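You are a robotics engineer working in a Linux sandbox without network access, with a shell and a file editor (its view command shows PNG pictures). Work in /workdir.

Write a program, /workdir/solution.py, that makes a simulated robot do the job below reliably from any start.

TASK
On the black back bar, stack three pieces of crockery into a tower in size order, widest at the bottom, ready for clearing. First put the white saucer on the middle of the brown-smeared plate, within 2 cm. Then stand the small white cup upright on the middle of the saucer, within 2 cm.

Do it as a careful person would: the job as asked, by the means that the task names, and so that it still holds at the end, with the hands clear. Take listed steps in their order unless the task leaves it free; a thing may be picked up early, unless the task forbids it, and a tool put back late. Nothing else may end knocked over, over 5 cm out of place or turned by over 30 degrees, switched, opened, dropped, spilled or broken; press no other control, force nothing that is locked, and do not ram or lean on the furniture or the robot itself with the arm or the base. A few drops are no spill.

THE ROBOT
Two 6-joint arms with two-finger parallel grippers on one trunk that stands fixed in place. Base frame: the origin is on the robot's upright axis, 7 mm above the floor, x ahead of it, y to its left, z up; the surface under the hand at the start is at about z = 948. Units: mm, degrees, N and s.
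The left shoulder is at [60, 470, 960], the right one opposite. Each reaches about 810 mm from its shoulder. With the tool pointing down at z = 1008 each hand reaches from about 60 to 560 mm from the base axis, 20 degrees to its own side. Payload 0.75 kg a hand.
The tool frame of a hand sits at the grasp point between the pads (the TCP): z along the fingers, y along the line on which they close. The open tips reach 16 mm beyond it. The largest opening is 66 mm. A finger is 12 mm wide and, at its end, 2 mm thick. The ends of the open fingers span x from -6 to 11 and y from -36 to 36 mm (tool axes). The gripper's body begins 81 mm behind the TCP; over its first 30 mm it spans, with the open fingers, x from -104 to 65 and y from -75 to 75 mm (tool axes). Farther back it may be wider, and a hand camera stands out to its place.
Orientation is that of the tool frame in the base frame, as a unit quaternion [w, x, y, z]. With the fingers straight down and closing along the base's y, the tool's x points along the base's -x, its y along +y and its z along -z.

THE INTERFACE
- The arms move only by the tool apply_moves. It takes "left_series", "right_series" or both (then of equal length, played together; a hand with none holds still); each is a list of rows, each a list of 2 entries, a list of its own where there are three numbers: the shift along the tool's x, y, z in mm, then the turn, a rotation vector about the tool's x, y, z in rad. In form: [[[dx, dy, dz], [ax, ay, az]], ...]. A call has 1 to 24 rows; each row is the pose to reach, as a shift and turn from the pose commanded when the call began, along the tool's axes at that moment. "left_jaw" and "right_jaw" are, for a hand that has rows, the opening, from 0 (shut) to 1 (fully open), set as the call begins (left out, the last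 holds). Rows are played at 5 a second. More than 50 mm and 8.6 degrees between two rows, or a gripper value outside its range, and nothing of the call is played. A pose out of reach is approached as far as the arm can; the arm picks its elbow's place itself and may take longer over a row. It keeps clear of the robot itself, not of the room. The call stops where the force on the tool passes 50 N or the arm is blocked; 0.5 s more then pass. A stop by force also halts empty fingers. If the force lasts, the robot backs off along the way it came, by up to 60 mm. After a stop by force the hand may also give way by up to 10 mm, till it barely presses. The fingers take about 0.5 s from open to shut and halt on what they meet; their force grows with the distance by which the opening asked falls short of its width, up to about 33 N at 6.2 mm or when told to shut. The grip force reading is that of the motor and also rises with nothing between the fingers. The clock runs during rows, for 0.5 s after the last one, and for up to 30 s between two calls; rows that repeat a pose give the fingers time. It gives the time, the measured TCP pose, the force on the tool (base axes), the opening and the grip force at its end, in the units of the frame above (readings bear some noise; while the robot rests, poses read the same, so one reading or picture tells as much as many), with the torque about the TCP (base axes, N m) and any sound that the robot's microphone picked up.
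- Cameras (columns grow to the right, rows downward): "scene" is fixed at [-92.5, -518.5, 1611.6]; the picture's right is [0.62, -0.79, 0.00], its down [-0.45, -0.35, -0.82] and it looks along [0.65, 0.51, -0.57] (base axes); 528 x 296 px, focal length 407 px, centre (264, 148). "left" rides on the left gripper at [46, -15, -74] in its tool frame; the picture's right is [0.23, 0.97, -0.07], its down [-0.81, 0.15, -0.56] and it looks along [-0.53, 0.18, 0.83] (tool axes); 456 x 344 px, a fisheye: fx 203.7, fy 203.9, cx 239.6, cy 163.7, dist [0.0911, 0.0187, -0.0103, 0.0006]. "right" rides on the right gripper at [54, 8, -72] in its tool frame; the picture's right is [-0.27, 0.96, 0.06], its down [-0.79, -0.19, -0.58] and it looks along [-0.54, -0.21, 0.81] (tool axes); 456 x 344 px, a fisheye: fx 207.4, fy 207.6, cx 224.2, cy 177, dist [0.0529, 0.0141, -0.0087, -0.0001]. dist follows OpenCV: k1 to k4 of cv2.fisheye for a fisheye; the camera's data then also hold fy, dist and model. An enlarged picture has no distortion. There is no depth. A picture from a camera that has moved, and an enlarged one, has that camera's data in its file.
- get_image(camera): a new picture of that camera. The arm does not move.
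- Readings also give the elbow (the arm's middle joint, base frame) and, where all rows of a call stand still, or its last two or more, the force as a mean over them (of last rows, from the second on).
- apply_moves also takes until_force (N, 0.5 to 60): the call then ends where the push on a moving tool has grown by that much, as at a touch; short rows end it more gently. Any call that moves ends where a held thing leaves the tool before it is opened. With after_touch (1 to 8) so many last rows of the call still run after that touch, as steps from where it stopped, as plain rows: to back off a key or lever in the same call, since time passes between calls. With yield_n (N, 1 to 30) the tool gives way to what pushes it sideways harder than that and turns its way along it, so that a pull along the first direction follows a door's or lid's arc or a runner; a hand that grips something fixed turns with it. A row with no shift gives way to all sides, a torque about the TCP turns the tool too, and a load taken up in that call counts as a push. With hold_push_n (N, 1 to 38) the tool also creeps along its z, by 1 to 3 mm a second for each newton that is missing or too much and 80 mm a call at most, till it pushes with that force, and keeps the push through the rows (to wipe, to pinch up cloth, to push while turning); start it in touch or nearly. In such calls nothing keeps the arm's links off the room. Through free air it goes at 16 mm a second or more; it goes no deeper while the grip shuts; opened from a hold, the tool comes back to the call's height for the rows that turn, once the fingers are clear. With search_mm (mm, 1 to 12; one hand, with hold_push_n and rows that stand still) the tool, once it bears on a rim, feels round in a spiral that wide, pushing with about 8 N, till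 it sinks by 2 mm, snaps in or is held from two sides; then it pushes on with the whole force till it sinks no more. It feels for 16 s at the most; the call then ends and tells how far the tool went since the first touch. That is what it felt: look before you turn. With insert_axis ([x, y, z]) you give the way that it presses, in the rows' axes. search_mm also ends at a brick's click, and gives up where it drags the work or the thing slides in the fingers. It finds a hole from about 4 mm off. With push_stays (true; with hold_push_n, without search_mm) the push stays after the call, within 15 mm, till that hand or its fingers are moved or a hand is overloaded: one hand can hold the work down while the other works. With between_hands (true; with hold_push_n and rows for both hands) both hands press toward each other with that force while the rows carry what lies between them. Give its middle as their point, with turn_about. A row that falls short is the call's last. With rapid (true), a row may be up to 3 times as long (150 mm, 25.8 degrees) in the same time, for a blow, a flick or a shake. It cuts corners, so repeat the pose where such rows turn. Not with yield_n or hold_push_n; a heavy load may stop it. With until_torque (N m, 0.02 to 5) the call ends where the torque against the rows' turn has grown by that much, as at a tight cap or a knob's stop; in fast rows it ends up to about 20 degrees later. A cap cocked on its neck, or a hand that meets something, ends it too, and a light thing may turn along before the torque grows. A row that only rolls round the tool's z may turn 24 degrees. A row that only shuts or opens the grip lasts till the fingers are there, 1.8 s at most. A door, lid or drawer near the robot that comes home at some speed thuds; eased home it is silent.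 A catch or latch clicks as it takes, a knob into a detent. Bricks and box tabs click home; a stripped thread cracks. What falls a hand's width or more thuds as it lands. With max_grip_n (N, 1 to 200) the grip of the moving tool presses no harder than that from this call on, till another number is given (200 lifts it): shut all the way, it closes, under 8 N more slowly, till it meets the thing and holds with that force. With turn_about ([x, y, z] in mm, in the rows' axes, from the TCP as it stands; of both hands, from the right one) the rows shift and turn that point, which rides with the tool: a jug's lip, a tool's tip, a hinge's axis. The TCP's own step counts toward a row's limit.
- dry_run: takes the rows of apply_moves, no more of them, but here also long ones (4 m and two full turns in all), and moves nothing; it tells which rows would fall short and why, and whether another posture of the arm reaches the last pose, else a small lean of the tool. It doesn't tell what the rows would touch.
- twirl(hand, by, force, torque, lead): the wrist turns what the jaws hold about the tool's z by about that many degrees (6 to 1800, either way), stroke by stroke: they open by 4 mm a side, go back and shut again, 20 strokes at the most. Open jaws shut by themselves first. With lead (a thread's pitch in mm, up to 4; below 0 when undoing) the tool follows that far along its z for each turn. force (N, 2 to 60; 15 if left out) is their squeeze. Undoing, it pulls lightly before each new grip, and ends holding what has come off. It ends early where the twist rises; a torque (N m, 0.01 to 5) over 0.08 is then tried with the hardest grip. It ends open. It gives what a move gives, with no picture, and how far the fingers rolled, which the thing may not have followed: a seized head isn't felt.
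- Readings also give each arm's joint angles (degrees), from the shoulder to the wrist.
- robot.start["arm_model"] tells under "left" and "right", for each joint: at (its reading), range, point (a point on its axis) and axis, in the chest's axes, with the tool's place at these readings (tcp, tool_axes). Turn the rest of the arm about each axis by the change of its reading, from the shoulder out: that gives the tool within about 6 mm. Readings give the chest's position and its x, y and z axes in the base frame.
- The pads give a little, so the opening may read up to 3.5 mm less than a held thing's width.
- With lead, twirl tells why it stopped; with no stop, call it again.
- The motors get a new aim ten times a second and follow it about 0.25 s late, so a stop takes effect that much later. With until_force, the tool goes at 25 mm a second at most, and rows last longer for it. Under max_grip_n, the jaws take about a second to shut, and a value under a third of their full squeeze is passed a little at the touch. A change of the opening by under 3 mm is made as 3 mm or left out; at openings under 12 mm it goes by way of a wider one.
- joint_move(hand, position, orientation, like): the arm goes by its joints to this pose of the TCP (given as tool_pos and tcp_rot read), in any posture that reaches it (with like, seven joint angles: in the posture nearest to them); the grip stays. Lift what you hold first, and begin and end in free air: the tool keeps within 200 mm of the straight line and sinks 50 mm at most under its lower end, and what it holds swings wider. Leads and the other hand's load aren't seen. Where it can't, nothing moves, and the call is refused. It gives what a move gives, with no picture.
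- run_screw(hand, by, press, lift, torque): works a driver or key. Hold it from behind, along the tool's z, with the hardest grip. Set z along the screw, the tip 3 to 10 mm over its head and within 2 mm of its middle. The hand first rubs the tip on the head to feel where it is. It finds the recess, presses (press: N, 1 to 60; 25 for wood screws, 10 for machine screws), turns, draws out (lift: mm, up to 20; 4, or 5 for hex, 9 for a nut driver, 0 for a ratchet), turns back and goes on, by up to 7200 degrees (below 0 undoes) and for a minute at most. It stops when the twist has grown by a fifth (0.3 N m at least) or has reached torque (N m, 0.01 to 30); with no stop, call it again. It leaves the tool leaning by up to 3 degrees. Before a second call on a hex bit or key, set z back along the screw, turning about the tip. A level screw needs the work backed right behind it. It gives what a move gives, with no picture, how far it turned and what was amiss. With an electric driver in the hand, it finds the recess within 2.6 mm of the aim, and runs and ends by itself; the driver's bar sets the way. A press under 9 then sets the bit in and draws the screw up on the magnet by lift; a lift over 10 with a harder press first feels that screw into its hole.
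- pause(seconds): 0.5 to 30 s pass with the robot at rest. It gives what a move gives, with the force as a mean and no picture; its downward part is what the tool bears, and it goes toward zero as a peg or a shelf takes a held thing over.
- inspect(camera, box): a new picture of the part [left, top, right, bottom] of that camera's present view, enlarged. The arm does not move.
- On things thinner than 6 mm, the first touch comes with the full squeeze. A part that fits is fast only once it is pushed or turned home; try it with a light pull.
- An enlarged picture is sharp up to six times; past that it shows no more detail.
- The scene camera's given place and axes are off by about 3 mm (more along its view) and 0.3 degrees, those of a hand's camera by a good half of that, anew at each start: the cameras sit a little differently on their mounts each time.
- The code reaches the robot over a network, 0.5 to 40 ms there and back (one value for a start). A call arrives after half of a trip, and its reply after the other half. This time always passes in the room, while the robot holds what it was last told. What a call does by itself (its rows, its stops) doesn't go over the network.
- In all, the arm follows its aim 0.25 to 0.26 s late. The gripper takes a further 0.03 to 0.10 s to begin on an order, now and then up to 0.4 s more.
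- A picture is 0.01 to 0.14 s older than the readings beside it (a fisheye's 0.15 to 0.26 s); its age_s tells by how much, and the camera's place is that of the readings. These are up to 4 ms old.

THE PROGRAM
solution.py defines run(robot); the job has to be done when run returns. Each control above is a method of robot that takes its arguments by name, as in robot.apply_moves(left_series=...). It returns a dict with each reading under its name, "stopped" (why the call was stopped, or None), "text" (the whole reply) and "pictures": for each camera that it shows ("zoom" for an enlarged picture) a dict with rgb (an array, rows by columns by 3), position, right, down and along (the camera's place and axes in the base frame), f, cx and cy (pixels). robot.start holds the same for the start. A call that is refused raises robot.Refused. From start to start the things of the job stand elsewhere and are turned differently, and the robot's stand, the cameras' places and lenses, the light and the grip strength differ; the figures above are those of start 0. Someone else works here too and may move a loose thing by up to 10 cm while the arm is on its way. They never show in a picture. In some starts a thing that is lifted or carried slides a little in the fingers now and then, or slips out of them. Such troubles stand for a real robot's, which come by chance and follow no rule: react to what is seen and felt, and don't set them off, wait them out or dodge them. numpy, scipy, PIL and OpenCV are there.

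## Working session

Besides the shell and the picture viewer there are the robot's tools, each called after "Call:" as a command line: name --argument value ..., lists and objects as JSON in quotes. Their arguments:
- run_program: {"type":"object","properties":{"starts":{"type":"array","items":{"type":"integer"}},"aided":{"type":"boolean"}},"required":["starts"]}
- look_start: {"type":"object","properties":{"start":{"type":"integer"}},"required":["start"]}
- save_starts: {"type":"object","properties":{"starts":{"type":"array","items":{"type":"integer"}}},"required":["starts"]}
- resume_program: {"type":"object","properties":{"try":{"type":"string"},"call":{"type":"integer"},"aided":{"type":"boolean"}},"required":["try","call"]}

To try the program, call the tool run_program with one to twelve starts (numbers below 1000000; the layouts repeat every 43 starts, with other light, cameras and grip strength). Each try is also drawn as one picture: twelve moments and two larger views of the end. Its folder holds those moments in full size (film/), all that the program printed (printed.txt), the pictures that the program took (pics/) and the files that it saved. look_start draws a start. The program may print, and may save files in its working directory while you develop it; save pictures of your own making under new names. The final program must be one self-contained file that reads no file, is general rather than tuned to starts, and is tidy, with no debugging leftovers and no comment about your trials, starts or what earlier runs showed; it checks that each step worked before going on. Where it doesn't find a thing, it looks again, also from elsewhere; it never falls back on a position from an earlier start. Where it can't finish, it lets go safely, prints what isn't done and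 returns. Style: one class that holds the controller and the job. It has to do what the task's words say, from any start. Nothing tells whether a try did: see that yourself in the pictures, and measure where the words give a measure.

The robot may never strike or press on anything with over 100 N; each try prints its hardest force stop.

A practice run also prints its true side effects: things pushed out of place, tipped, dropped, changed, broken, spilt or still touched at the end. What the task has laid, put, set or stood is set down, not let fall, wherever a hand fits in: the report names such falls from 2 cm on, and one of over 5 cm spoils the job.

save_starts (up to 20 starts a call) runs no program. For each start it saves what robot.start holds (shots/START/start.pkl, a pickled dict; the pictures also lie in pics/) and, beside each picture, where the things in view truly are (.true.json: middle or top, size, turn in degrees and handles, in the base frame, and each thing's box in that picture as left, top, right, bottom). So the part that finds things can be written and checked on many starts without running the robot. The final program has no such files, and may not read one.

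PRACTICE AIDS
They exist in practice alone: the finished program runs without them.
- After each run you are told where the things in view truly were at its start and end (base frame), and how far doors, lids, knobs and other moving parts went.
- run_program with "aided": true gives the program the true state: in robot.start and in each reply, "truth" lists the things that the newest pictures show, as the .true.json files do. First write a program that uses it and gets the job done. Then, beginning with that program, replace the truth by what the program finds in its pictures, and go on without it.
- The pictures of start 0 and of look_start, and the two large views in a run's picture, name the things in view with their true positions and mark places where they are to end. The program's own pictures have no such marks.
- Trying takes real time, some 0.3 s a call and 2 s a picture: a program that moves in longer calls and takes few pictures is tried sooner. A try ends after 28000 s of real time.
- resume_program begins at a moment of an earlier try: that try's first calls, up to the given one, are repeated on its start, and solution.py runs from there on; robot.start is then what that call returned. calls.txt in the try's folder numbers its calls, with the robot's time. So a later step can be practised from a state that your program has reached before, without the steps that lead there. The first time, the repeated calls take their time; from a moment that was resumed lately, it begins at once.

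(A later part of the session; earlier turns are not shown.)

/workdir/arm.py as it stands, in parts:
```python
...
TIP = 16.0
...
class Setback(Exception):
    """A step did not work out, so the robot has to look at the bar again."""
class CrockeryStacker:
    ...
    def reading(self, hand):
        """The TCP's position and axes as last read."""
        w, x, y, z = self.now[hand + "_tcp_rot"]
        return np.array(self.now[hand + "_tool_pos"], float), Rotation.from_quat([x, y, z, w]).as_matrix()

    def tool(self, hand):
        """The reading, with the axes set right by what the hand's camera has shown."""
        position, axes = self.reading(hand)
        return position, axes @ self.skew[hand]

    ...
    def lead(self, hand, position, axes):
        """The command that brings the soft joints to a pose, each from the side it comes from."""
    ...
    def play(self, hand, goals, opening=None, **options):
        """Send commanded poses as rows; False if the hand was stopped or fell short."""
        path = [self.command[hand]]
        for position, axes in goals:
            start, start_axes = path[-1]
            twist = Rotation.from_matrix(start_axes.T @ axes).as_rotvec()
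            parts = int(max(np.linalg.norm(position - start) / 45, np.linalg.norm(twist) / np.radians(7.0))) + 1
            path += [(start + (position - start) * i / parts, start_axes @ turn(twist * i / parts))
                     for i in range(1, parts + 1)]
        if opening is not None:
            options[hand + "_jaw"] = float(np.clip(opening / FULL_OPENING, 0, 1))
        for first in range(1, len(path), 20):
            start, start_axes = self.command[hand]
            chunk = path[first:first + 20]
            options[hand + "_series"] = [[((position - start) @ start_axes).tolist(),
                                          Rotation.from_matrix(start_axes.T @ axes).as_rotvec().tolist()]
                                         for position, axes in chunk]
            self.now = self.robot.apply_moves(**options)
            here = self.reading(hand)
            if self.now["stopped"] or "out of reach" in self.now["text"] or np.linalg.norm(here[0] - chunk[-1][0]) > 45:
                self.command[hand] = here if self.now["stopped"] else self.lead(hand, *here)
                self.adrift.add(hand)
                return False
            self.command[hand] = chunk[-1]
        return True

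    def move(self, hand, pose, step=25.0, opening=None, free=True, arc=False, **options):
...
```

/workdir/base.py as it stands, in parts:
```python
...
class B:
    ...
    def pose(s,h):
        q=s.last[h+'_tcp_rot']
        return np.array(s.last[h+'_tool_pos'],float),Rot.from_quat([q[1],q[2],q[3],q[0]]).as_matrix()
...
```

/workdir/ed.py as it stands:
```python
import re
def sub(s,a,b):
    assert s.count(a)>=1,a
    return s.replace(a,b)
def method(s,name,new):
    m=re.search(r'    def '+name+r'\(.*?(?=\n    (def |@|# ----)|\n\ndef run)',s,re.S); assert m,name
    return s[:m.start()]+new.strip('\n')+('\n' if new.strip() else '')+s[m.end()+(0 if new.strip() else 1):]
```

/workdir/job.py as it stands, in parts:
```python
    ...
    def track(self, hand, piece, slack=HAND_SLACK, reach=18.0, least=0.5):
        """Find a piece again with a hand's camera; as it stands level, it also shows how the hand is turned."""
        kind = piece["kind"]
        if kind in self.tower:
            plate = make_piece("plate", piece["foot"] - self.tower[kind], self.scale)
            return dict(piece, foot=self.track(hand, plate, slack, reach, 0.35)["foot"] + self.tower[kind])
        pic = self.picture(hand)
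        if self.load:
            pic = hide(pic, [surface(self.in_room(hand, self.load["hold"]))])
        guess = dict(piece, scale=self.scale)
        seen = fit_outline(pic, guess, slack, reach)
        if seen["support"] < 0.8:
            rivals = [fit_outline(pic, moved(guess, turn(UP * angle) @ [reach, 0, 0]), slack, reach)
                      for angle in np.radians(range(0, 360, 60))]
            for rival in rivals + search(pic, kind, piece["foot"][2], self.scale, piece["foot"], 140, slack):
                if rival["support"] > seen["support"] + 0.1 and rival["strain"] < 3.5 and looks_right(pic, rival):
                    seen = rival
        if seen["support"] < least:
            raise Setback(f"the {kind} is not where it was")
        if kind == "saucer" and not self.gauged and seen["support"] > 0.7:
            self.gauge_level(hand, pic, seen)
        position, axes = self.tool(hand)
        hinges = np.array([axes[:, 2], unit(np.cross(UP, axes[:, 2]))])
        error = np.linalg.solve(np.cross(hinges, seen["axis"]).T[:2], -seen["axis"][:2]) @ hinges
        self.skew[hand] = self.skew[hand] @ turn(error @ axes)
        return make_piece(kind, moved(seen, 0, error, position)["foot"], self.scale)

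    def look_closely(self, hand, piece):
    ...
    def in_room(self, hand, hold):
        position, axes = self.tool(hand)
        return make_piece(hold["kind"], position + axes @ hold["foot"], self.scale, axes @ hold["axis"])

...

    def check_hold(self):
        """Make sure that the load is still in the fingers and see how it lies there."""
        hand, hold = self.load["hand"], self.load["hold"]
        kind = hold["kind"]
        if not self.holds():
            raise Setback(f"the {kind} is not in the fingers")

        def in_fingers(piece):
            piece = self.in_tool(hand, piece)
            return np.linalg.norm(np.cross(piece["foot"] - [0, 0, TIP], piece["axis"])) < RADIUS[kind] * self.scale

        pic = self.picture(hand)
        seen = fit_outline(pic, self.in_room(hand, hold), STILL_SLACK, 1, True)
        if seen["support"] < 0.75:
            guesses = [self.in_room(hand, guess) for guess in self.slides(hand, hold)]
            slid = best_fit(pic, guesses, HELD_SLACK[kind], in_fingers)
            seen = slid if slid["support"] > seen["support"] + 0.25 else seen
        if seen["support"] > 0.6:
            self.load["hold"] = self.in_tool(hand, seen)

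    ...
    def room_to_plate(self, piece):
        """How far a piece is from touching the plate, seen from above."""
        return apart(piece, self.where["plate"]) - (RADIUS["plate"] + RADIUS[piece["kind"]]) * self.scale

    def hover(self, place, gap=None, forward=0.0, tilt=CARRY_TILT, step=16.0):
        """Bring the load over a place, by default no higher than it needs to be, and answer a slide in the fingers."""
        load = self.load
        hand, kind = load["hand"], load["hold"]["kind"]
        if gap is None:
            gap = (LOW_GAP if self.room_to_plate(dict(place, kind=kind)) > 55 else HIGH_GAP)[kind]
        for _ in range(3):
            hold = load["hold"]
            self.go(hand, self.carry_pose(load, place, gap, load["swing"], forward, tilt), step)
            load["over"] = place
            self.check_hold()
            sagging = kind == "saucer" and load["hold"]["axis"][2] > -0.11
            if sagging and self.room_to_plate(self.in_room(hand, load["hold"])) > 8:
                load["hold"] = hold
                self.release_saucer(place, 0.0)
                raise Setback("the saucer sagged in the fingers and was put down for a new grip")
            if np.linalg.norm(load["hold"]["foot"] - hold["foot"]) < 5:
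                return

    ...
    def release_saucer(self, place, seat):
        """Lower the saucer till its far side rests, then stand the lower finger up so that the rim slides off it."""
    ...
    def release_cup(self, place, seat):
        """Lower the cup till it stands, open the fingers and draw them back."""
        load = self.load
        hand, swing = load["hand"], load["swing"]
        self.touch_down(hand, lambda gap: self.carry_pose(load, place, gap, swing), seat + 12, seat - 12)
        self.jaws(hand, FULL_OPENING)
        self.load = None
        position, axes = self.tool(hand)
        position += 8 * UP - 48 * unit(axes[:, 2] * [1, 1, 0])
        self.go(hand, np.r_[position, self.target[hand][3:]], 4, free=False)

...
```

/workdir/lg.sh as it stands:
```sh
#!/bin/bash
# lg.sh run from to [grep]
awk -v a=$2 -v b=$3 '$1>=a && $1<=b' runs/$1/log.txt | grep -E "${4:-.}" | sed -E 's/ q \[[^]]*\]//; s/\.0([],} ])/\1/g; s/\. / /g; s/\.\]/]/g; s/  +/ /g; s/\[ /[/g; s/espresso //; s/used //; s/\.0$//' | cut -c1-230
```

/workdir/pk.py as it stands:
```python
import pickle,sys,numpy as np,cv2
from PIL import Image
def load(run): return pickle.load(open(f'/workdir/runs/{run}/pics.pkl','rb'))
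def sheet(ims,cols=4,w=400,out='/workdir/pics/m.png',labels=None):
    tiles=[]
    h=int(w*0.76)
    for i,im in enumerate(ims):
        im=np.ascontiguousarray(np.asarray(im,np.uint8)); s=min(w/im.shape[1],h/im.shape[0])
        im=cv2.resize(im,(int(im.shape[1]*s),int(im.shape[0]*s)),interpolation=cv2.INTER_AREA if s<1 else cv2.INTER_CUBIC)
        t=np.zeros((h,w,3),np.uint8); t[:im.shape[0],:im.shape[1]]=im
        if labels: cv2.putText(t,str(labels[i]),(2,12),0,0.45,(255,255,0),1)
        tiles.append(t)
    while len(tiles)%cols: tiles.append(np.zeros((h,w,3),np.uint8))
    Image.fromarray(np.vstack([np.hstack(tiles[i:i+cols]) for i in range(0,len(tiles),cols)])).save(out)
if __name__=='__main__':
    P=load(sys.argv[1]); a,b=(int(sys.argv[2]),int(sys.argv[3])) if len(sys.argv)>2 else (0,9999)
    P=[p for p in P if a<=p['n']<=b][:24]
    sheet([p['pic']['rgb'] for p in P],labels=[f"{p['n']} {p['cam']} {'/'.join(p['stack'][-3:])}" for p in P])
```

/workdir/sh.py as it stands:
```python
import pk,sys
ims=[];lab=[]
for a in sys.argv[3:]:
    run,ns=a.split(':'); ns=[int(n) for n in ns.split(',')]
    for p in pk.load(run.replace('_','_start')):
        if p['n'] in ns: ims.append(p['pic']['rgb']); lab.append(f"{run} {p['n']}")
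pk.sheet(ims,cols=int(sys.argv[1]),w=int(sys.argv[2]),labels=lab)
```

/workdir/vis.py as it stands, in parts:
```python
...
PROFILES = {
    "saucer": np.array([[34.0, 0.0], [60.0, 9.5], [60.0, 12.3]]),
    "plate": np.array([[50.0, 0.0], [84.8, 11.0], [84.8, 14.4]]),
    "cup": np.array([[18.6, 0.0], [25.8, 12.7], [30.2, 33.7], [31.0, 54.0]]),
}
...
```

Call:
run_program --starts '[4317,4321,4322,4323,4324,4325,4326,4327,4328,4329,4330,4331]'

```text
start 4317: the program ran to its end; ended at 153 s after 126 calls; force stops 0; side effects: none; picture: runs/027_start4317/film.png
truly, at the start (base frame, mm): saucer middle [432.0, -81.0, 889.0], turned -31.0 degrees; used plate top [490.0, -265.0, 889.0], turned 89.0 degrees; espresso cup middle [615.0, -417.0, 908.0], turned 6.0 degrees; chicken pie middle [508.0, 540.0, 907.0], turned -16.0 degrees; pie plate middle [508.0, 540.0, 890.0], turned -16.0 degrees; used plate middle [490.0, -265.0, 890.0], turned -91.0 degrees
truly, at the end (base frame, mm): saucer middle [499.0, -266.0, 895.0], turned -43.0 degrees; used plate top [489.0, -266.0, 889.0], turned 89.0 degrees; espresso cup middle [508.0, -264.0, 921.0], turned 26.0 degrees; chicken pie middle [508.0, 540.0, 907.0], turned -16.0 degrees; pie plate middle [508.0, 540.0, 890.0], turned -16.0 degrees
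truly, parts that move: roll drawer slides from 0 (shut) to 343 (open) mm: 0 at the start, 0 to 0 on the way, 0 at the end
Looking again: the cup has been moved.

start 4321: the program ran to its end; ended at 339 s after 234 calls; force stops 0; side effects: none; picture: runs/027_start4321/film.png
truly, at the start (base frame, mm): saucer middle [520.0, -146.0, 965.0], turned -76.0 degrees; used plate top [610.0, -434.0, 966.0], turned 43.0 degrees; espresso cup middle [781.0, -624.0, 986.0], turned -5.0 degrees; chicken pie middle [583.0, 440.0, 985.0], turned -6.0 degrees; pie plate middle [583.0, 440.0, 966.0], turned -6.0 degrees; used plate middle [610.0, -434.0, 966.0], turned -137.0 degrees; roll drawer middle [515.0, -282.0, 815.0], slid to 0.0 (shut 0.0, open 375.0)
truly, at the end (base frame, mm): saucer middle [617.0, -430.0, 972.0], turned -107.0 degrees; used plate top [611.0, -434.0, 966.0], turned 43.0 degrees; espresso cup middle [790.0, -626.0, 986.0], turned 3.0 degrees
truly, parts that move: roll drawer slides from 0 (shut) to 375 (open) mm: 0 at the start, 0 to 0 on the way, 0 at the end; microwave time dial turns from 0 (shut) to 330 (open) degrees: -0 at the start, -0 to -0 on the way, -0 at the end
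Looking again: the right hand cannot reach its pose.
Looking again: cannot see the cup.
Looking again: cannot see the cup.
Not done: the cup is not seen on the middle of the saucer.

start 4322: the program ran to its end; ended at 152 s after 125 calls; force stops 0; side effects: none; picture: runs/027_start4322/film.png
truly, at the start (base frame, mm): saucer middle [579.0, 276.0, 949.0], turned 41.0 degrees; used plate top [546.0, 58.0, 950.0], turned 59.0 degrees; espresso cup middle [417.0, -184.0, 970.0], turned 7.0 degrees; used plate middle [546.0, 58.0, 950.0], turned -121.0 degrees
truly, at the end (base frame, mm): saucer middle [554.0, 56.0, 956.0], turned 17.0 degrees; used plate top [548.0, 56.0, 950.0], turned 59.0 degrees; espresso cup middle [561.0, 60.0, 984.0], turned 23.0 degrees
truly, parts that move: roll drawer slides from 0 (shut) to 368 (open) mm: 0 at the start, 0 to 0 on the way, 0 at the end
Looking again: the cup has been moved.

start 4323: the program ran to its end; ended at 145 s after 121 calls; force stops 0; side effects: none; picture: runs/027_start4323/film.png
truly, at the start (base frame, mm): saucer middle [411.0, 258.0, 860.0], turned -21.0 degrees; used plate top [369.0, 74.0, 861.0], turned -43.0 degrees; espresso cup middle [549.0, -196.0, 879.0], turned -5.0 degrees; used plate middle [369.0, 74.0, 861.0], turned 137.0 degrees; roll drawer middle [430.0, 56.0, 726.0], slid to 0.0 (shut 0.0, open 335.0)
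truly, at the end (base frame, mm): saucer middle [375.0, 68.0, 867.0], turned -39.0 degrees; used plate top [367.0, 76.0, 861.0], turned -43.0 degrees; espresso cup middle [381.0, 74.0, 892.0], turned 29.0 degrees; used plate middle [367.0, 76.0, 861.0], turned 137.0 degrees
truly, parts that move: roll drawer slides from 0 (shut) to 335 (open) mm: 0 at the start, 0 to 0 on the way, 0 at the end

start 4324: the program ran to its end; ended at 156 s after 130 calls; force stops 0; side effects: none; picture: runs/027_start4324/film.png
truly, at the start (base frame, mm): saucer middle [555.0, 341.0, 855.0], turned 110.0 degrees; used plate top [588.0, 102.0, 856.0], turned 172.0 degrees; espresso cup middle [526.0, -152.0, 874.0], turned -15.0 degrees; chicken pie middle [402.0, 747.0, 873.0], turned 38.0 degrees; pie plate middle [402.0, 747.0, 856.0], turned 38.0 degrees; microwave time dial middle [425.0, 1082.0, 999.0], turned to -0.0 degrees (shut 0.0, open 330.0); used plate middle [588.0, 102.0, 856.0], turned -8.0 degrees; roll drawer middle [436.0, 89.0, 721.0], slid to 0.0 (shut 0.0, open 335.0); sausage roll middle [592.0, 548.0, 869.0], turned -52.0 degrees
truly, at the end (base frame, mm): saucer middle [588.0, 102.0, 862.0], turned 90.0 degrees; used plate top [587.0, 103.0, 856.0], turned 172.0 degrees; espresso cup middle [596.0, 103.0, 887.0], turned -5.0 degrees
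truly, parts that move: microwave time dial turns from 0 (shut) to 330 (open) degrees: -0 at the start, -0 to -0 on the way, -0 at the end; roll drawer slides from 0 (shut) to 335 (open) mm: 0 at the start, 0 to 0 on the way, 0 at the end

start 4325: the program ran to its end; ended at 173 s after 151 calls; force stops 0; side effects: none; picture: runs/027_start4325/film.png
truly, at the start (base frame, mm): saucer middle [568.0, 222.0, 865.0], turned 128.0 degrees; used plate top [466.0, -32.0, 866.0], turned 99.0 degrees; espresso cup middle [664.0, -266.0, 884.0], turned -3.0 degrees; used plate middle [466.0, -32.0, 866.0], turned -81.0 degrees; roll drawer middle [429.0, 118.0, 731.0], slid to 0.0 (shut 0.0, open 336.0)
truly, at the end (base frame, mm): saucer middle [468.0, -39.0, 872.0], turned 106.0 degrees; used plate top [465.0, -32.0, 866.0], turned 99.0 degrees; espresso cup middle [478.0, -37.0, 897.0], turned 22.0 degrees; chicken pie middle [388.0, 766.0, 883.0], turned 3.0 degrees; pie plate middle [388.0, 766.0, 866.0], turned 3.0 degrees
truly, parts that move: roll drawer slides from 0 (shut) to 336 (open) mm: 0 at the start, 0 to 0 on the way, 0 at the end
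Looking again: the cup is not where it was.

start 4326: the program ran to its end; ended at 165 s after 142 calls; force stops 0; side effects: none; picture: runs/027_start4326/film.png
truly, at the start (base frame, mm): saucer middle [510.0, 159.0, 960.0], turned -148.0 degrees; used plate top [680.0, -100.0, 961.0], turned -64.0 degrees; espresso cup middle [495.0, -334.0, 981.0], turned 13.0 degrees; chicken pie middle [597.0, 683.0, 980.0], turned -19.0 degrees; pie plate middle [597.0, 683.0, 961.0], turned -19.0 degrees; roll drawer middle [540.0, -35.0, 810.0], slid to 0.0 (shut 0.0, open 374.0)
truly, at the end (base frame, mm): saucer middle [680.0, -102.0, 967.0], turned -167.0 degrees; used plate top [680.0, -100.0, 961.0], turned -64.0 degrees; espresso cup middle [687.0, -98.0, 996.0], turned 21.0 degrees
truly, parts that move: roll drawer slides from 0 (shut) to 374 (open) mm: 0 at the start, 0 to 0 on the way, 0 at the end
Looking again: the cup has been moved.

start 4327: the program ran to its end; ended at 185 s after 157 calls; force stops 0; side effects: none; picture: runs/027_start4327/film.png
truly, at the start (base frame, mm): saucer middle [569.0, 238.0, 941.0], turned -117.0 degrees; used plate top [418.0, -136.0, 942.0], turned -61.0 degrees; espresso cup middle [743.0, -214.0, 962.0], turned 20.0 degrees; used plate middle [418.0, -136.0, 942.0], turned 119.0 degrees; chicken pie middle [454.0, 870.0, 961.0], turned 2.0 degrees; pie plate middle [454.0, 870.0, 942.0], turned 2.0 degrees
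truly, at the end (base frame, mm): saucer middle [422.0, -141.0, 948.0], turned -152.0 degrees; used plate top [417.0, -136.0, 942.0], turned -61.0 degrees; espresso cup middle [427.0, -136.0, 976.0], turned 44.0 degrees; used plate middle [417.0, -136.0, 942.0], turned 119.0 degrees
truly, parts that move: roll drawer slides from 0 (shut) to 366 (open) mm: 0 at the start, 0 to 0 on the way, 0 at the end
Looking again: the cup has been moved.

start 4328: the program ran to its end; ended at 151 s after 131 calls; force stops 0; side effects: none; picture: runs/027_start4328/film.png
truly, at the start (base frame, mm): saucer middle [396.0, 350.0, 961.0], turned -53.0 degrees; used plate top [660.0, 149.0, 961.0], turned -139.0 degrees; espresso cup middle [594.0, -30.0, 982.0], turned -14.0 degrees; roll drawer middle [514.0, 342.0, 811.0], slid to 0.0 (shut 0.0, open 373.0); used plate middle [660.0, 149.0, 962.0], turned 41.0 degrees
truly, at the end (base frame, mm): saucer middle [657.0, 152.0, 968.0], turned -55.0 degrees; used plate top [660.0, 149.0, 961.0], turned -139.0 degrees; espresso cup middle [665.0, 149.0, 996.0], turned 1.0 degrees; roll drawer middle [514.0, 342.0, 811.0], slid to 0.0 (shut 0.0, open 373.0)
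truly, parts that move: roll drawer slides from 0 (shut) to 373 (open) mm: 0 at the start, 0 to 0 on the way, 0 at the end

start 4329: the program ran to its end; ended at 140 s after 126 calls; force stops 0; side effects: none; picture: runs/027_start4329/film.png
truly, at the start (base frame, mm): saucer middle [486.0, 115.0, 925.0], turned 103.0 degrees; used plate top [414.0, -207.0, 926.0], turned 95.0 degrees; espresso cup middle [574.0, -301.0, 945.0], turned 12.0 degrees; used plate middle [414.0, -207.0, 926.0], turned -85.0 degrees; spare till roll middle [387.0, 381.0, 769.0], turned 6.0 degrees; spare till roll middle [396.0, 299.0, 769.0], turned 6.0 degrees; sausage roll middle [687.0, 660.0, 940.0], turned 6.0 degrees; chicken pie middle [381.0, 823.0, 944.0], turned 6.0 degrees; pie plate middle [381.0, 823.0, 926.0], turned 6.0 degrees; spare till roll middle [404.0, 218.0, 769.0], turned 6.0 degrees; sausage roll middle [677.0, 752.0, 940.0], turned 6.0 degrees; savoury tray middle [677.0, 752.0, 925.0], turned 6.0 degrees
truly, at the end (base frame, mm): saucer middle [422.0, -209.0, 932.0], turned 92.0 degrees; used plate top [414.0, -209.0, 926.0], turned 95.0 degrees; espresso cup middle [431.0, -202.0, 959.0], turned 27.0 degrees; used plate middle [414.0, -209.0, 926.0], turned -85.0 degrees; spare till roll middle [387.0, 381.0, 769.0], turned 6.0 degrees; chicken pie middle [381.0, 823.0, 944.0], turned 6.0 degrees; pie plate middle [381.0, 823.0, 926.0], turned 6.0 degrees; spare till roll middle [396.0, 299.0, 769.0], turned 6.0 degrees
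truly, parts that move: roll drawer slides from 0 (shut) to 361 (open) mm: 56 at the start, 56 to 56 on the way, 56 at the end

start 4330: the program ran to its end; ended at 144 s after 123 calls; force stops 0; side effects: none; picture: runs/027_start4330/film.png
truly, at the start (base frame, mm): saucer middle [425.0, 127.0, 832.0], turned 16.0 degrees; used plate top [400.0, -54.0, 833.0], turned -24.0 degrees; espresso cup middle [553.0, -151.0, 851.0], turned -7.0 degrees; used plate middle [400.0, -54.0, 833.0], turned 156.0 degrees; roll drawer middle [395.0, -50.0, 701.0], slid to 39.0 (shut 0.0, open 327.0)
truly, at the end (base frame, mm): saucer middle [406.0, -60.0, 838.0], turned -2.0 degrees; used plate top [400.0, -54.0, 833.0], turned -24.0 degrees; espresso cup middle [416.0, -55.0, 863.0], turned 13.0 degrees; chicken pie middle [512.0, 566.0, 850.0], turned 7.0 degrees; pie plate middle [512.0, 566.0, 833.0], turned 7.0 degrees
truly, parts that move: roll drawer slides from 0 (shut) to 327 (open) mm: 39 at the start, 39 to 39 on the way, 39 at the end
Looking again: the cup has been moved.

start 4331: the program ran to its end; ended at 157 s after 125 calls; force stops 0; side effects: none; picture: runs/027_start4331/film.png
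truly, at the start (base frame, mm): saucer middle [368.0, 272.0, 925.0], turned -19.0 degrees; used plate top [600.0, 150.0, 926.0], turned -166.0 degrees; espresso cup middle [557.0, -83.0, 945.0], turned 21.0 degrees; used plate middle [600.0, 150.0, 926.0], turned 14.0 degrees; roll drawer middle [481.0, 177.0, 780.0], slid to 0.0 (shut 0.0, open 361.0)
truly, at the end (base frame, mm): saucer middle [603.0, 147.0, 932.0], turned -7.0 degrees; used plate top [600.0, 150.0, 926.0], turned -166.0 degrees; espresso cup middle [609.0, 155.0, 959.0], turned 46.0 degrees
truly, parts that move: roll drawer slides from 0 (shut) to 361 (open) mm: 0 at the start, 0 to 0 on the way, 0 at the end
```

```bash
cd /workdir; ./lg.sh 027_start4321 0 340 'PRINT|TEXT|SURVEY|PLAN|SLID|track'; n=$(grep "PLAN cup" runs/027_start4321/log.txt | head -1 | cut -d' ' -f1); awk -v a=$n '$1>=a && $1<=a+30' runs/027_start4321/log.txt | cut -c1-200 | grep -v TEXT
```

```text
10 SURVEY level 952.3 scale 1.023 handle -5 {'plate': [604, -441, 952], 'cup': [764, -630, 952], 'saucer': [515, -152, 952]} {}
10 PLAN saucer {'hand': 'right', 'tilt': 65, 'swing': 0, 'effort': 0}
13 track saucer [519.6 -139.5 957.6] skew [-0.9 0 4 ] sup 1
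15 track saucer [516.7 -137.3 956.9] skew [-0.7 0 4 ] sup 1
17 track close saucer [515.8 -134.9 956.4] [0 0]
38 hold [7.6 3.3 66.2] [0.03 0.97 -0.25] 1 SLID
52 track plate [610 -416.8 958.9] skew [-0.7 0 3.3] sup 0.73
79 SURVEY level 955.4 scale 1.02 handle -5 {'plate': [604, -441, 955], 'cup': [762, -630, 955], 'saucer': [609, -437, 963]} {'saucer': [6, 4, 7]}
79 PLAN cup {'hand': 'right', 'tilt': 60, 'swing': 0, 'effort': 8.164844670712796}
84 track cup [765.7 -619.3 954.2] skew [0 0.8 3.8] sup 1
86 track cup [770.5 -612.2 956.9] skew [0 -0 3.7] sup 0.07
88 track close cup [768.7 -608.9 957.5] [0 0]
95 PRINT Looking again: the right hand cannot reach its pose.
97 hold [59.1 -0.5 19.4] [-0.9 0.03 -0.44] 0.89 SLID
152 SURVEY level 955.4 scale 1.02 handle -5 {'plate': [604, -441, 955], 'saucer': [609, -436, 962]} {'saucer': [6, 5, 7]}
152 PRINT Looking again: cannot see the cup.
194 SURVEY level 955.4 scale 1.02 handle -5 {'plate': [604, -441, 955], 'saucer': [609, -436, 962]} {'saucer': [6, 5, 7]}
194 PRINT Looking again: cannot see the cup.
234 SURVEY level 955.4 scale 1.02 handle -5 {'plate': [604, -441, 955], 'saucer': [609, -436, 962]} {'saucer': [6, 5, 7]}
234 PRINT Not done: the cup is not seen on the middle of the saucer.
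79 SURVEY level 955.4 scale 1.02 handle -5 {'plate': [604.0, -441.0, 955.0], 'cup': [762.0, -630.0, 955.0], 'saucer': [609.0, -437.0, 963.0]} {'saucer': [6.0, 4.0, 7.0]}
79 PLAN cup {'hand': 'right', 'tilt': 60.0, 'swing': 0, 'effort': 8.164844670712796}
81  mv r [ 657. -606. 1089.   46.   -0.    0.] e [-0.4  0.4 -5.3] q [ 0. 46. -0.] F [-23.   6. -10.] w 66.0
82  mv r [ 657. -606. 1089.   46.   -0.    0.] e [-0.6 -0.1  4.5] q [-0. 47.  0.] F [-4.  1. -9.] w 66.0
83  mv r [ 657. -606. 1089.   46.   -0.    0.] e [ 0.9 -0.5 -5.6] q [-0. 46.  0.] F [-6.  1.  0.] w 66.0
84 track cup [ 765.7 -619.3  954.2] skew [0.  0.8 3.8] sup 1.0
85  mv r [ 694. -604. 1040.   53.   -0.    0.] e [ 1.1  0.5 -1.4] q [ 0. 29. -4.] F [ 5. -2.  7.] w 66.0
86 track cup [ 770.5 -612.2  956.9] skew [ 0.  -0.   3.7] sup 0.07
87  mv r [ 717. -601. 1007.   57.    0.    0.] e [-0.8 -0.2 -4.4] q [ 0. 21. -4.] F [-8.  0.  3.] w 66.0
88 closely sup 0.75
88 track close cup [ 768.7 -608.9  957.5] [0. 0.]
89  mv r [ 731. -601.  994.   60.   -0.    0.] e [0.8 0.6 4. ] q [-1. 15. -3.] F [-22.   2.  -1.] w 66.0
90  mv r [ 758. -607.  990.   60.   -0.    0.] e [ 0.7  1.7 -2.3] q [ 0. 19. -4.] F [-27.   6.  -2.] w 66.0
91  mv r [ 768. -609.  998.   60.   -0.    0.] e [-0.5  2.  -2.3] q [ 0. 23. -4.] F [-30.   5.  -4.] w 66.0
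92  jaws 0 61.2
93  mv r [ 767. -608. 1024.   60.   -0.    0.] e [-0.6  0.1 -3.6] q [-0. 28. -4.] F [ 1.  1. -7.] w 58.3
94  mv r [ 767. -608. 1024.   60.   -0.    0.] e [ 0.6 -0.2 -1.8] q [ 0. 27. -4.] F [ 2.  1. -8.] w 58.3
95  mv r [ 767. -608. 1024.   60.   -0.    0.] e [-0.2  0.1 -3.3] q [ 0. 28. -4.] F [ 3.  1. -9.] w 58.3
95 PRINT Looking again: the right hand cannot reach its pose.
96  mv r [ 767. -608. 1024.   60.   -0.    0.] e [-1.2 -1.2 -0.7] q [-0. 28. -4.] F [ 1. -0. -9.] w 58.3
97 hold [59.1 -0.5 19.4] [-0.9   0.03 -0.44] 0.89 SLID
98  mv r [ 777. -612. 1047.   64.    2.    0.] e [ 1.  -0.1  5. ] q [-0. 26. -2.] F [-34.   7.  -8.] w 58.3
99  mv r [ 777. -612. 1047.   64.    2.    0.] e [-1.4 -2.2 -2.9] q [-0. 27. -1.] F [-19.   3.  -4.] w 58.3
100 hold [59.2 -0.7 19.6] [-0.9   0.03 -0.44] 0.89 
101  mv r [ 777. -612. 1037.   64.    2.    0.] e [ 0.4 -0.9  5.3] q [ 0. 26. -2.] F [ 7. -3.  6.] w 58.3
102  mv r [ 777. -612. 1037.   64.    2.    0.] e [ 0.3 -0.8 -1. ] q [ 0. 25. -2.] F [ 8. -1.  6.] w 58.3
103 hold [59.3 -0.6 19.4] [-0.9   0.03 -0.44] 0.89 
104  mv r [ 777. -612. 1031.   64.    2.    0.] e [-0.8  0.  -4.4] q [ 0. 24. -2.] F [12. -4.  5.] w 58.3
105  mv r [ 777. -612. 1029.   64.    2.    0.] e [-0.2  0.7 -2.3] q [ 0. 23. -2.] F [ 1. -1.  5.] w 58.3
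106  mv r [ 777. -612. 1027.   64.    2.    0.] e [ 0.1  0.6 -0. ] q [-0. 23. -2.] F [ 8. -2.  5.] w 58.3
107  mv r [ 777. -612. 1025.   64.    2.    0.] e [0.3 0.6 1.9] q [-0. 23. -2.] F [ 6. -1.  5.] w 58.3
107 touch 7.9
108  jaws 66.0 66.0
109  mv r [ 730. -602. 1036.   64.    2.    0.] e [-0.2  1.5  4.8] q [ 0. 15. -2.] F [26. -5.  1.] w 66.0
```

View /workdir/runs/027_start4321/film.png

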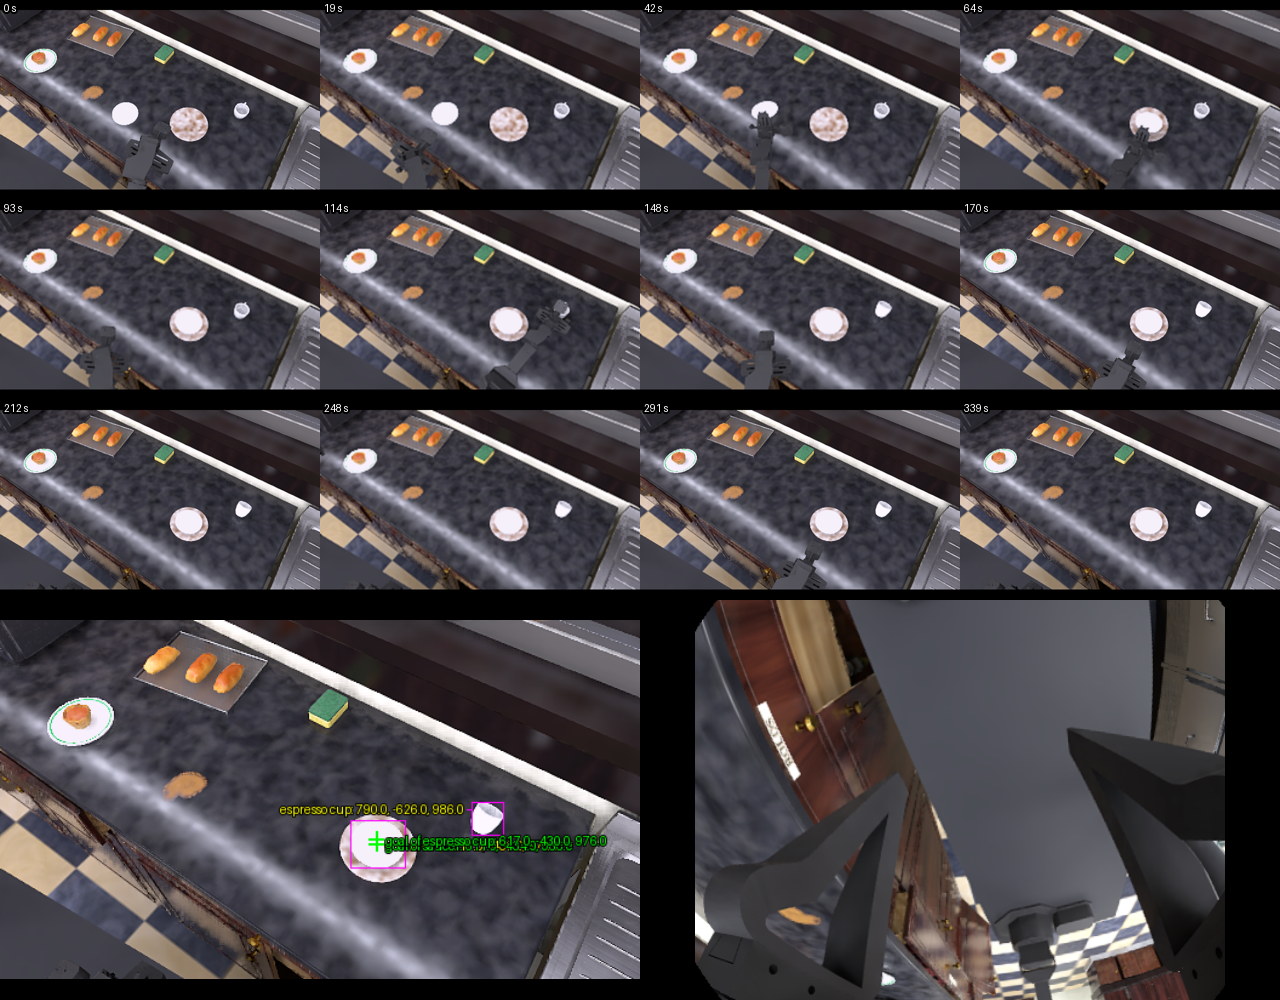

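```bash
cd /workdir && python3 sh.py 3 456 027_4321:88,97,100,103,114,115,116,117; cat > solution.py <<'E'
def run(robot):
    s=robot.start
    print(s.get("stopped"), [l for l in s["text"].split("\n") if not l.startswith(("left","chest"))])
    print([(t["name"], t.get("centre"), t.get("tilt"), t.get("foot_top_z")) for t in robot.get_image(camera="right").get("truth", []) if "cup" in t["name"]])
E
```

```text
(no output)
```

View /workdir/pics/m.png

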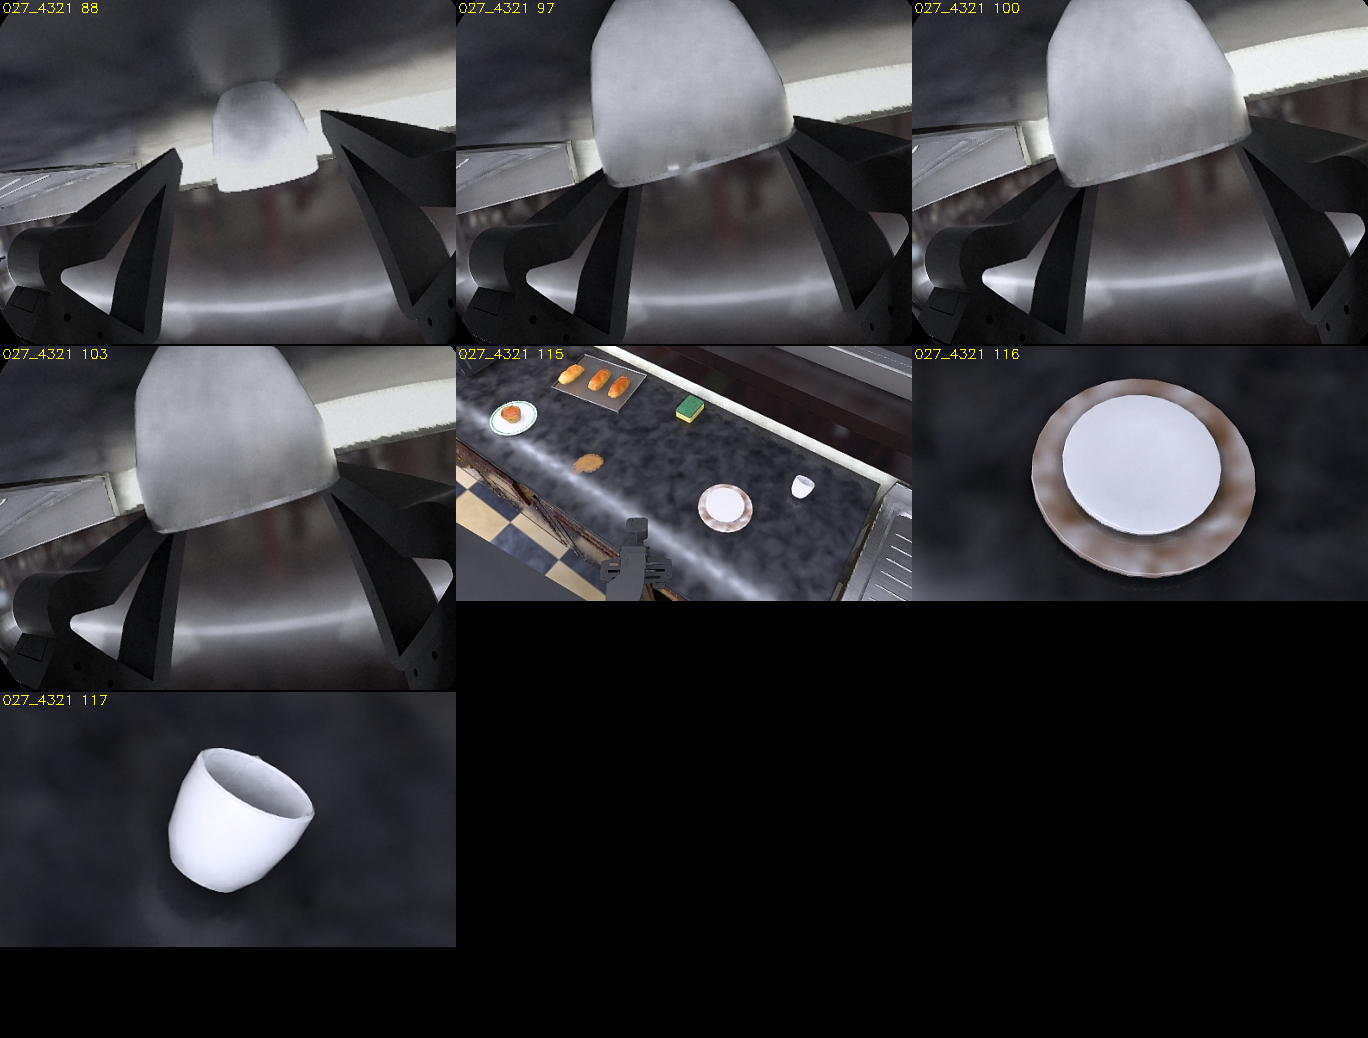

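Call:
resume_program --try "027_start4321" --call 94 --aided true

```text
start 4321: the program ran to its end; ended at 121 s after 1 calls; force stops 0; side effects: cup is still touched; picture: runs/028_start4321/film.png
truly, at the start (base frame, mm): saucer middle [520.0, -146.0, 965.0], turned -76.0 degrees; used plate top [610.0, -434.0, 966.0], turned 43.0 degrees; espresso cup middle [781.0, -624.0, 986.0], turned -5.0 degrees; chicken pie middle [583.0, 440.0, 985.0], turned -6.0 degrees; pie plate middle [583.0, 440.0, 966.0], turned -6.0 degrees; used plate middle [610.0, -434.0, 966.0], turned -137.0 degrees; roll drawer middle [515.0, -282.0, 815.0], slid to 0.0 (shut 0.0, open 375.0)
truly, at the end (base frame, mm): saucer middle [617.0, -430.0, 972.0], turned -107.0 degrees; used plate top [611.0, -434.0, 966.0], turned 43.0 degrees; espresso cup middle [767.0, -619.0, 990.0], turned 2.0 degrees; used plate middle [611.0, -434.0, 966.0], turned -137.0 degrees; chicken pie middle [583.0, 440.0, 985.0], turned -6.0 degrees; pie plate middle [583.0, 440.0, 966.0], turned -6.0 degrees
truly, parts that move: roll drawer slides from 0 (shut) to 375 (open) mm: 0 at the start, 0 to 0 on the way, 0 at the end
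None ['time: 121.4', 'right_tool_pos: [767.8, -608.7, 1021.6]', 'right_tcp_rot: [0.494, 0.054, 0.865, -0.064]', 'right_wrist_force: [1.6, 1.2, -8.4]', 'right_mean force: [5.12, 0.27, -7.95]', 'right_wrist_torque: [-0.16, -0.28, 0.0]', 'right_grip_width: 58.3', 'right_finger_force: 26.8', 'right_joint angles: [-11.1, 43.3, 0.0, 49.6, 0.4, 27.3, -4.3]', 'right_elbow: [304.0, -518.1, 1138.0]', "right joints allow a turn about the tool's z of: [180.0, -170.0]"]
[('espresso cup', [767.0, -619.0, 990.0], 3, [960.0, 1020.0])]
```

Call:
resume_program --try "027_start4321" --call 107 --aided true

```text
start 4321: the program ran to its end; ended at 134 s after 1 calls; force stops 0; side effects: cup is still touched; picture: runs/029_start4321/film.png
truly, at the start (base frame, mm): saucer middle [520.0, -146.0, 965.0], turned -76.0 degrees; used plate top [610.0, -434.0, 966.0], turned 43.0 degrees; espresso cup middle [781.0, -624.0, 986.0], turned -5.0 degrees; chicken pie middle [583.0, 440.0, 985.0], turned -6.0 degrees; pie plate middle [583.0, 440.0, 966.0], turned -6.0 degrees; used plate middle [610.0, -434.0, 966.0], turned -137.0 degrees; roll drawer middle [515.0, -282.0, 815.0], slid to 0.0 (shut 0.0, open 375.0)
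truly, at the end (base frame, mm): saucer middle [617.0, -430.0, 972.0], turned -107.0 degrees; used plate top [611.0, -434.0, 966.0], turned 43.0 degrees; espresso cup middle [779.0, -622.0, 995.0], turned 1.0 degrees; used plate middle [611.0, -434.0, 966.0], turned -137.0 degrees; chicken pie middle [583.0, 440.0, 985.0], turned -6.0 degrees; pie plate middle [583.0, 440.0, 966.0], turned -6.0 degrees
truly, parts that move: roll drawer slides from 0 (shut) to 375 (open) mm: 0 at the start, 0 to 0 on the way, 0 at the end
None ['time: 134.1', 'right_tool_pos: [777.4, -611.4, 1027.2]', 'right_tcp_rot: [0.525, 0.071, 0.846, -0.059]', 'right_wrist_force: [6.5, -1.3, 6.0]', 'right_wrist_torque: [0.03, 0.38, 0.01]', 'right_grip_width: 58.3', 'right_finger_force: 26.9', 'right_joint angles: [-11.1, 44.4, 0.0, 48.9, -0.1, 22.9, -1.6]', 'right_elbow: [308.1, -519.1, 1133.0]', "right joints allow a turn about the tool's z of: [170.0, -170.0]"]
[('espresso cup', [779.0, -622.0, 995.0], 3, [965.0, 1026.0])]
```

Call:
resume_program --try "027_start4321" --call 108 --aided true

```text
start 4321: the program ran to its end; ended at 135 s after 1 calls; force stops 0; side effects: the hand isn't clear of cup; picture: runs/030_start4321/film.png
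truly, at the start (base frame, mm): saucer middle [520.0, -146.0, 965.0], turned -76.0 degrees; used plate top [610.0, -434.0, 966.0], turned 43.0 degrees; espresso cup middle [781.0, -624.0, 986.0], turned -5.0 degrees; chicken pie middle [583.0, 440.0, 985.0], turned -6.0 degrees; pie plate middle [583.0, 440.0, 966.0], turned -6.0 degrees; used plate middle [610.0, -434.0, 966.0], turned -137.0 degrees; roll drawer middle [515.0, -282.0, 815.0], slid to 0.0 (shut 0.0, open 375.0)
truly, at the end (base frame, mm): saucer middle [617.0, -430.0, 972.0], turned -107.0 degrees; used plate top [611.0, -434.0, 966.0], turned 43.0 degrees; espresso cup middle [790.0, -626.0, 986.0], turned 3.0 degrees; used plate middle [611.0, -434.0, 966.0], turned -137.0 degrees; chicken pie middle [583.0, 440.0, 985.0], turned -6.0 degrees; pie plate middle [583.0, 440.0, 966.0], turned -6.0 degrees
truly, parts that move: roll drawer slides from 0 (shut) to 375 (open) mm: 0 at the start, 0 to 0 on the way, 0 at the end
None ['time: 135.3', 'right_tool_pos: [777.5, -611.4, 1027.3]', 'right_tcp_rot: [0.526, 0.071, 0.845, -0.059]', 'right_wrist_force: [1.2, -0.4, 5.0]', 'right_mean force: [2.94, -0.92, 4.9]', 'right_wrist_torque: [0.05, 0.33, 0.02]', 'right_grip_width: 66.0', 'right_finger_force: 0.1', 'right_joint angles: [-11.1, 44.4, 0.0, 48.9, -0.1, 22.8, -1.6]', 'right_elbow: [308.0, -519.1, 1133.0]', "right joints allow a turn about the tool's z of: [170.0, -170.0]"]
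[('espresso cup', [790.0, -626.0, 986.0], 31, [938.0, 1035.0])]
```

Call:
resume_program --try "027_start4321" --call 109 --aided true

```text
start 4321: the program ran to its end; ended at 139 s after 1 calls; force stops 0; side effects: none; picture: runs/031_start4321/film.png
truly, at the start (base frame, mm): saucer middle [520.0, -146.0, 965.0], turned -76.0 degrees; used plate top [610.0, -434.0, 966.0], turned 43.0 degrees; espresso cup middle [781.0, -624.0, 986.0], turned -5.0 degrees; chicken pie middle [583.0, 440.0, 985.0], turned -6.0 degrees; pie plate middle [583.0, 440.0, 966.0], turned -6.0 degrees; used plate middle [610.0, -434.0, 966.0], turned -137.0 degrees; roll drawer middle [515.0, -282.0, 815.0], slid to 0.0 (shut 0.0, open 375.0)
truly, at the end (base frame, mm): saucer middle [617.0, -430.0, 972.0], turned -107.0 degrees; used plate top [611.0, -434.0, 966.0], turned 43.0 degrees; espresso cup middle [790.0, -626.0, 986.0], turned 3.0 degrees; used plate middle [611.0, -434.0, 966.0], turned -137.0 degrees; chicken pie middle [583.0, 440.0, 985.0], turned -6.0 degrees; pie plate middle [583.0, 440.0, 966.0], turned -6.0 degrees
truly, parts that move: roll drawer slides from 0 (shut) to 375 (open) mm: 0 at the start, 0 to 0 on the way, 0 at the end
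None ['time: 138.6', 'right_tool_pos: [730.2, -600.9, 1040.2]', 'right_tcp_rot: [0.529, 0.069, 0.844, -0.059]', 'right_wrist_force: [26.6, -4.5, 1.5]', 'right_wrist_torque: [-0.03, 0.39, 0.02]', 'right_grip_width: 66.0', 'right_finger_force: 0.0', 'right_joint angles: [-11.1, 31.7, 0.0, 69.3, 0.4, 14.7, -2.2]', 'right_elbow: [264.1, -510.1, 1184.0]', "right joints allow a turn about the tool's z of: [180.0, -170.0]"]
[('espresso cup', [790.0, -626.0, 986.0], 31, [938.0, 1035.0])]
```

```bash
cd /workdir && cat > t35.py <<'E'
import glob,re,numpy as np,sys
np.set_printoptions(suppress=True,precision=1,linewidth=200)
num=lambda s:np.array([float(x) for x in re.findall(r'-?[\d.]+',s)])
A=[]
for f in sorted(sum([glob.glob(f'runs/{a}_start*/log.txt') for a in sys.argv[1:]],[])):
    st=0; c=None
    for l in open(f):
        if 'TRUE espresso' in l:
            c=num(l.split('cup')[1])
            if st: mt=max(mt,c[3])
        if ' touch ' in l: t=float(l.split()[-1])
        if 'jaws 66' in l and c is not None: st=1; c0=c; mt=0
        if 'SURVEY' in l:
            sc=float(l.split()[5])
            if st: A.append([t-14*sc,c0[2]-c[2],np.linalg.norm((c-c0)[:2]),c0[3],mt,sc]); st=0
A=np.array(A); print(len(A)); print(np.percentile(A,[0,5,50,90,97,100],axis=0))
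E
python3 t35.py 013 014 015 019 021
```

```text
52
[[-4.7  0.   0.   0.   0.   0.9]
 [-0.6  0.   0.   0.   0.   0.9]
 [ 1.2  0.   0.   0.   0.   0.9]
 [ 2.2  0.   0.   0.   0.   1. ]
 [ 6.3  0.9  1.5 58.4 36.7  1. ]
 [11.1  3.  10.8 67.  78.   1. ]]
```

```bash
cd /workdir && python3 - <<'E'
from ed import *
s=open('arm.py').read()
s=sub(s,'''            here = self.reading(hand)
            if self.now["stopped"] or "out of reach" in self.now["text"] or np.linalg.norm(here[0] - chunk[-1][0]) > 45:
                self.command[hand] = here if self.now["stopped"] else self.lead(hand, *here)
                self.adrift.add(hand)
                return False
            self.command[hand] = chunk[-1]
        return True
''','''            if self.now["stopped"] or "out of reach" in self.now["text"]:
                self.guess_command(hand)
                return False
            self.command[hand] = chunk[-1]
        return True

    def guess_command(self, hand):
        """Infer a hand's commanded pose from its reading, after a move that did not arrive."""
        here = self.reading(hand)
        self.command[hand] = here if self.now["stopped"] else self.lead(hand, *here)
        self.adrift.add(hand)
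''')
s=sub(s,'''        position, axes = self.tool(hand)
        if not done:
''','''        position, axes = self.tool(hand)
        if done and np.linalg.norm(position - pose[:3]) > 35:
            self.guess_command(hand)
            done = False
        if not done:
''')
open('arm.py','w').write(s)
s=open('job.py').read()
s=sub(s,'seat + 12, seat - 12)','seat + 2, seat - 12)')
s=sub(s,'''            sagging = kind == "saucer" and load["hold"]["axis"][2] > -0.11
            if sagging and self.room_to_plate(self.in_room(hand, load["hold"])) > 8:
                load["hold"] = hold
                self.release_saucer(place, 0.0)
                raise Setback("the saucer sagged in the fingers and was put down for a new grip")
''','''            if self.barely_held(load["hold"]) and self.room_to_plate(self.in_room(hand, load["hold"])) > 8:
                if kind == "saucer":
                    load["hold"] = hold
                    self.release_saucer(place, 0.0)
                else:
                    self.release_cup(place, 0.0)
                raise Setback(f"the {kind} slid in the fingers and was put down for a new grip")
''')
s=sub(s,'''    def check_hold(self):
''','''    def barely_held(self, hold):
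        """Whether a saucer sags in the fingers, or a cup hangs by its lip."""
        if hold["kind"] == "saucer":
            return hold["axis"][2] > -0.11
        return ([0, 0, TIP] - hold["foot"]) @ hold["axis"] > PROFILES["cup"][-1, 1] * self.scale - 5

    def check_hold(self):
''')
open('job.py','w').write(s)
E
python3 - <<'E'
import glob,re,numpy as np
num=lambda s:np.array([float(x) for x in re.findall(r'-?[\d.]+',s)])
E=[];D=[]
for f in glob.glob('/workdir/runs/01[3-9]_start*/log.txt')+glob.glob('/workdir/runs/02*_start*/log.txt'):
    d=[];e=[]
    for l in open(f):
        if 'SURVEY' in l: sc=float(l.split()[5])
        if ' mv ' in l: e.append((round(float(np.linalg.norm(num(re.findall(r'\[(.*?)\]',l)[1])))),f.split('/')[3],l.split()[0]))
        if ' hold ' in l:
            h=num(l.split('hold')[1])
            if abs(h[4])<.5: d.append(round(float(54*sc-([0,0,16]-h[:3])@h[3:6])))
    E.append(max(e)); 
    if d: D.append(min(d))
print(sorted(E)[-10:]); print(sorted(D)[:30],len(D))
E
cat vis.py arm.py job.py dbg.py > solution.py; python3 -c "import solution"
```

```text
[(9, '014_start43', '12'), (9, '026_start4311', '80'), (10, '014_start27', '95'), (11, '026_start4315', '95'), (12, '013_start43', '94'), (12, '015_start37', '109'), (19, '026_start4316', '114'), (20, '027_start4326', '74'), (32, '019_start61', '32'), (333, '015_start38', '68')]
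[-2, 0, 5, 17, 20, 22, 22, 22, 24, 24, 24, 24, 24, 24, 24, 24, 24, 24, 25, 25, 25, 25, 25, 25, 25, 25, 25, 26, 26, 26] 72
```

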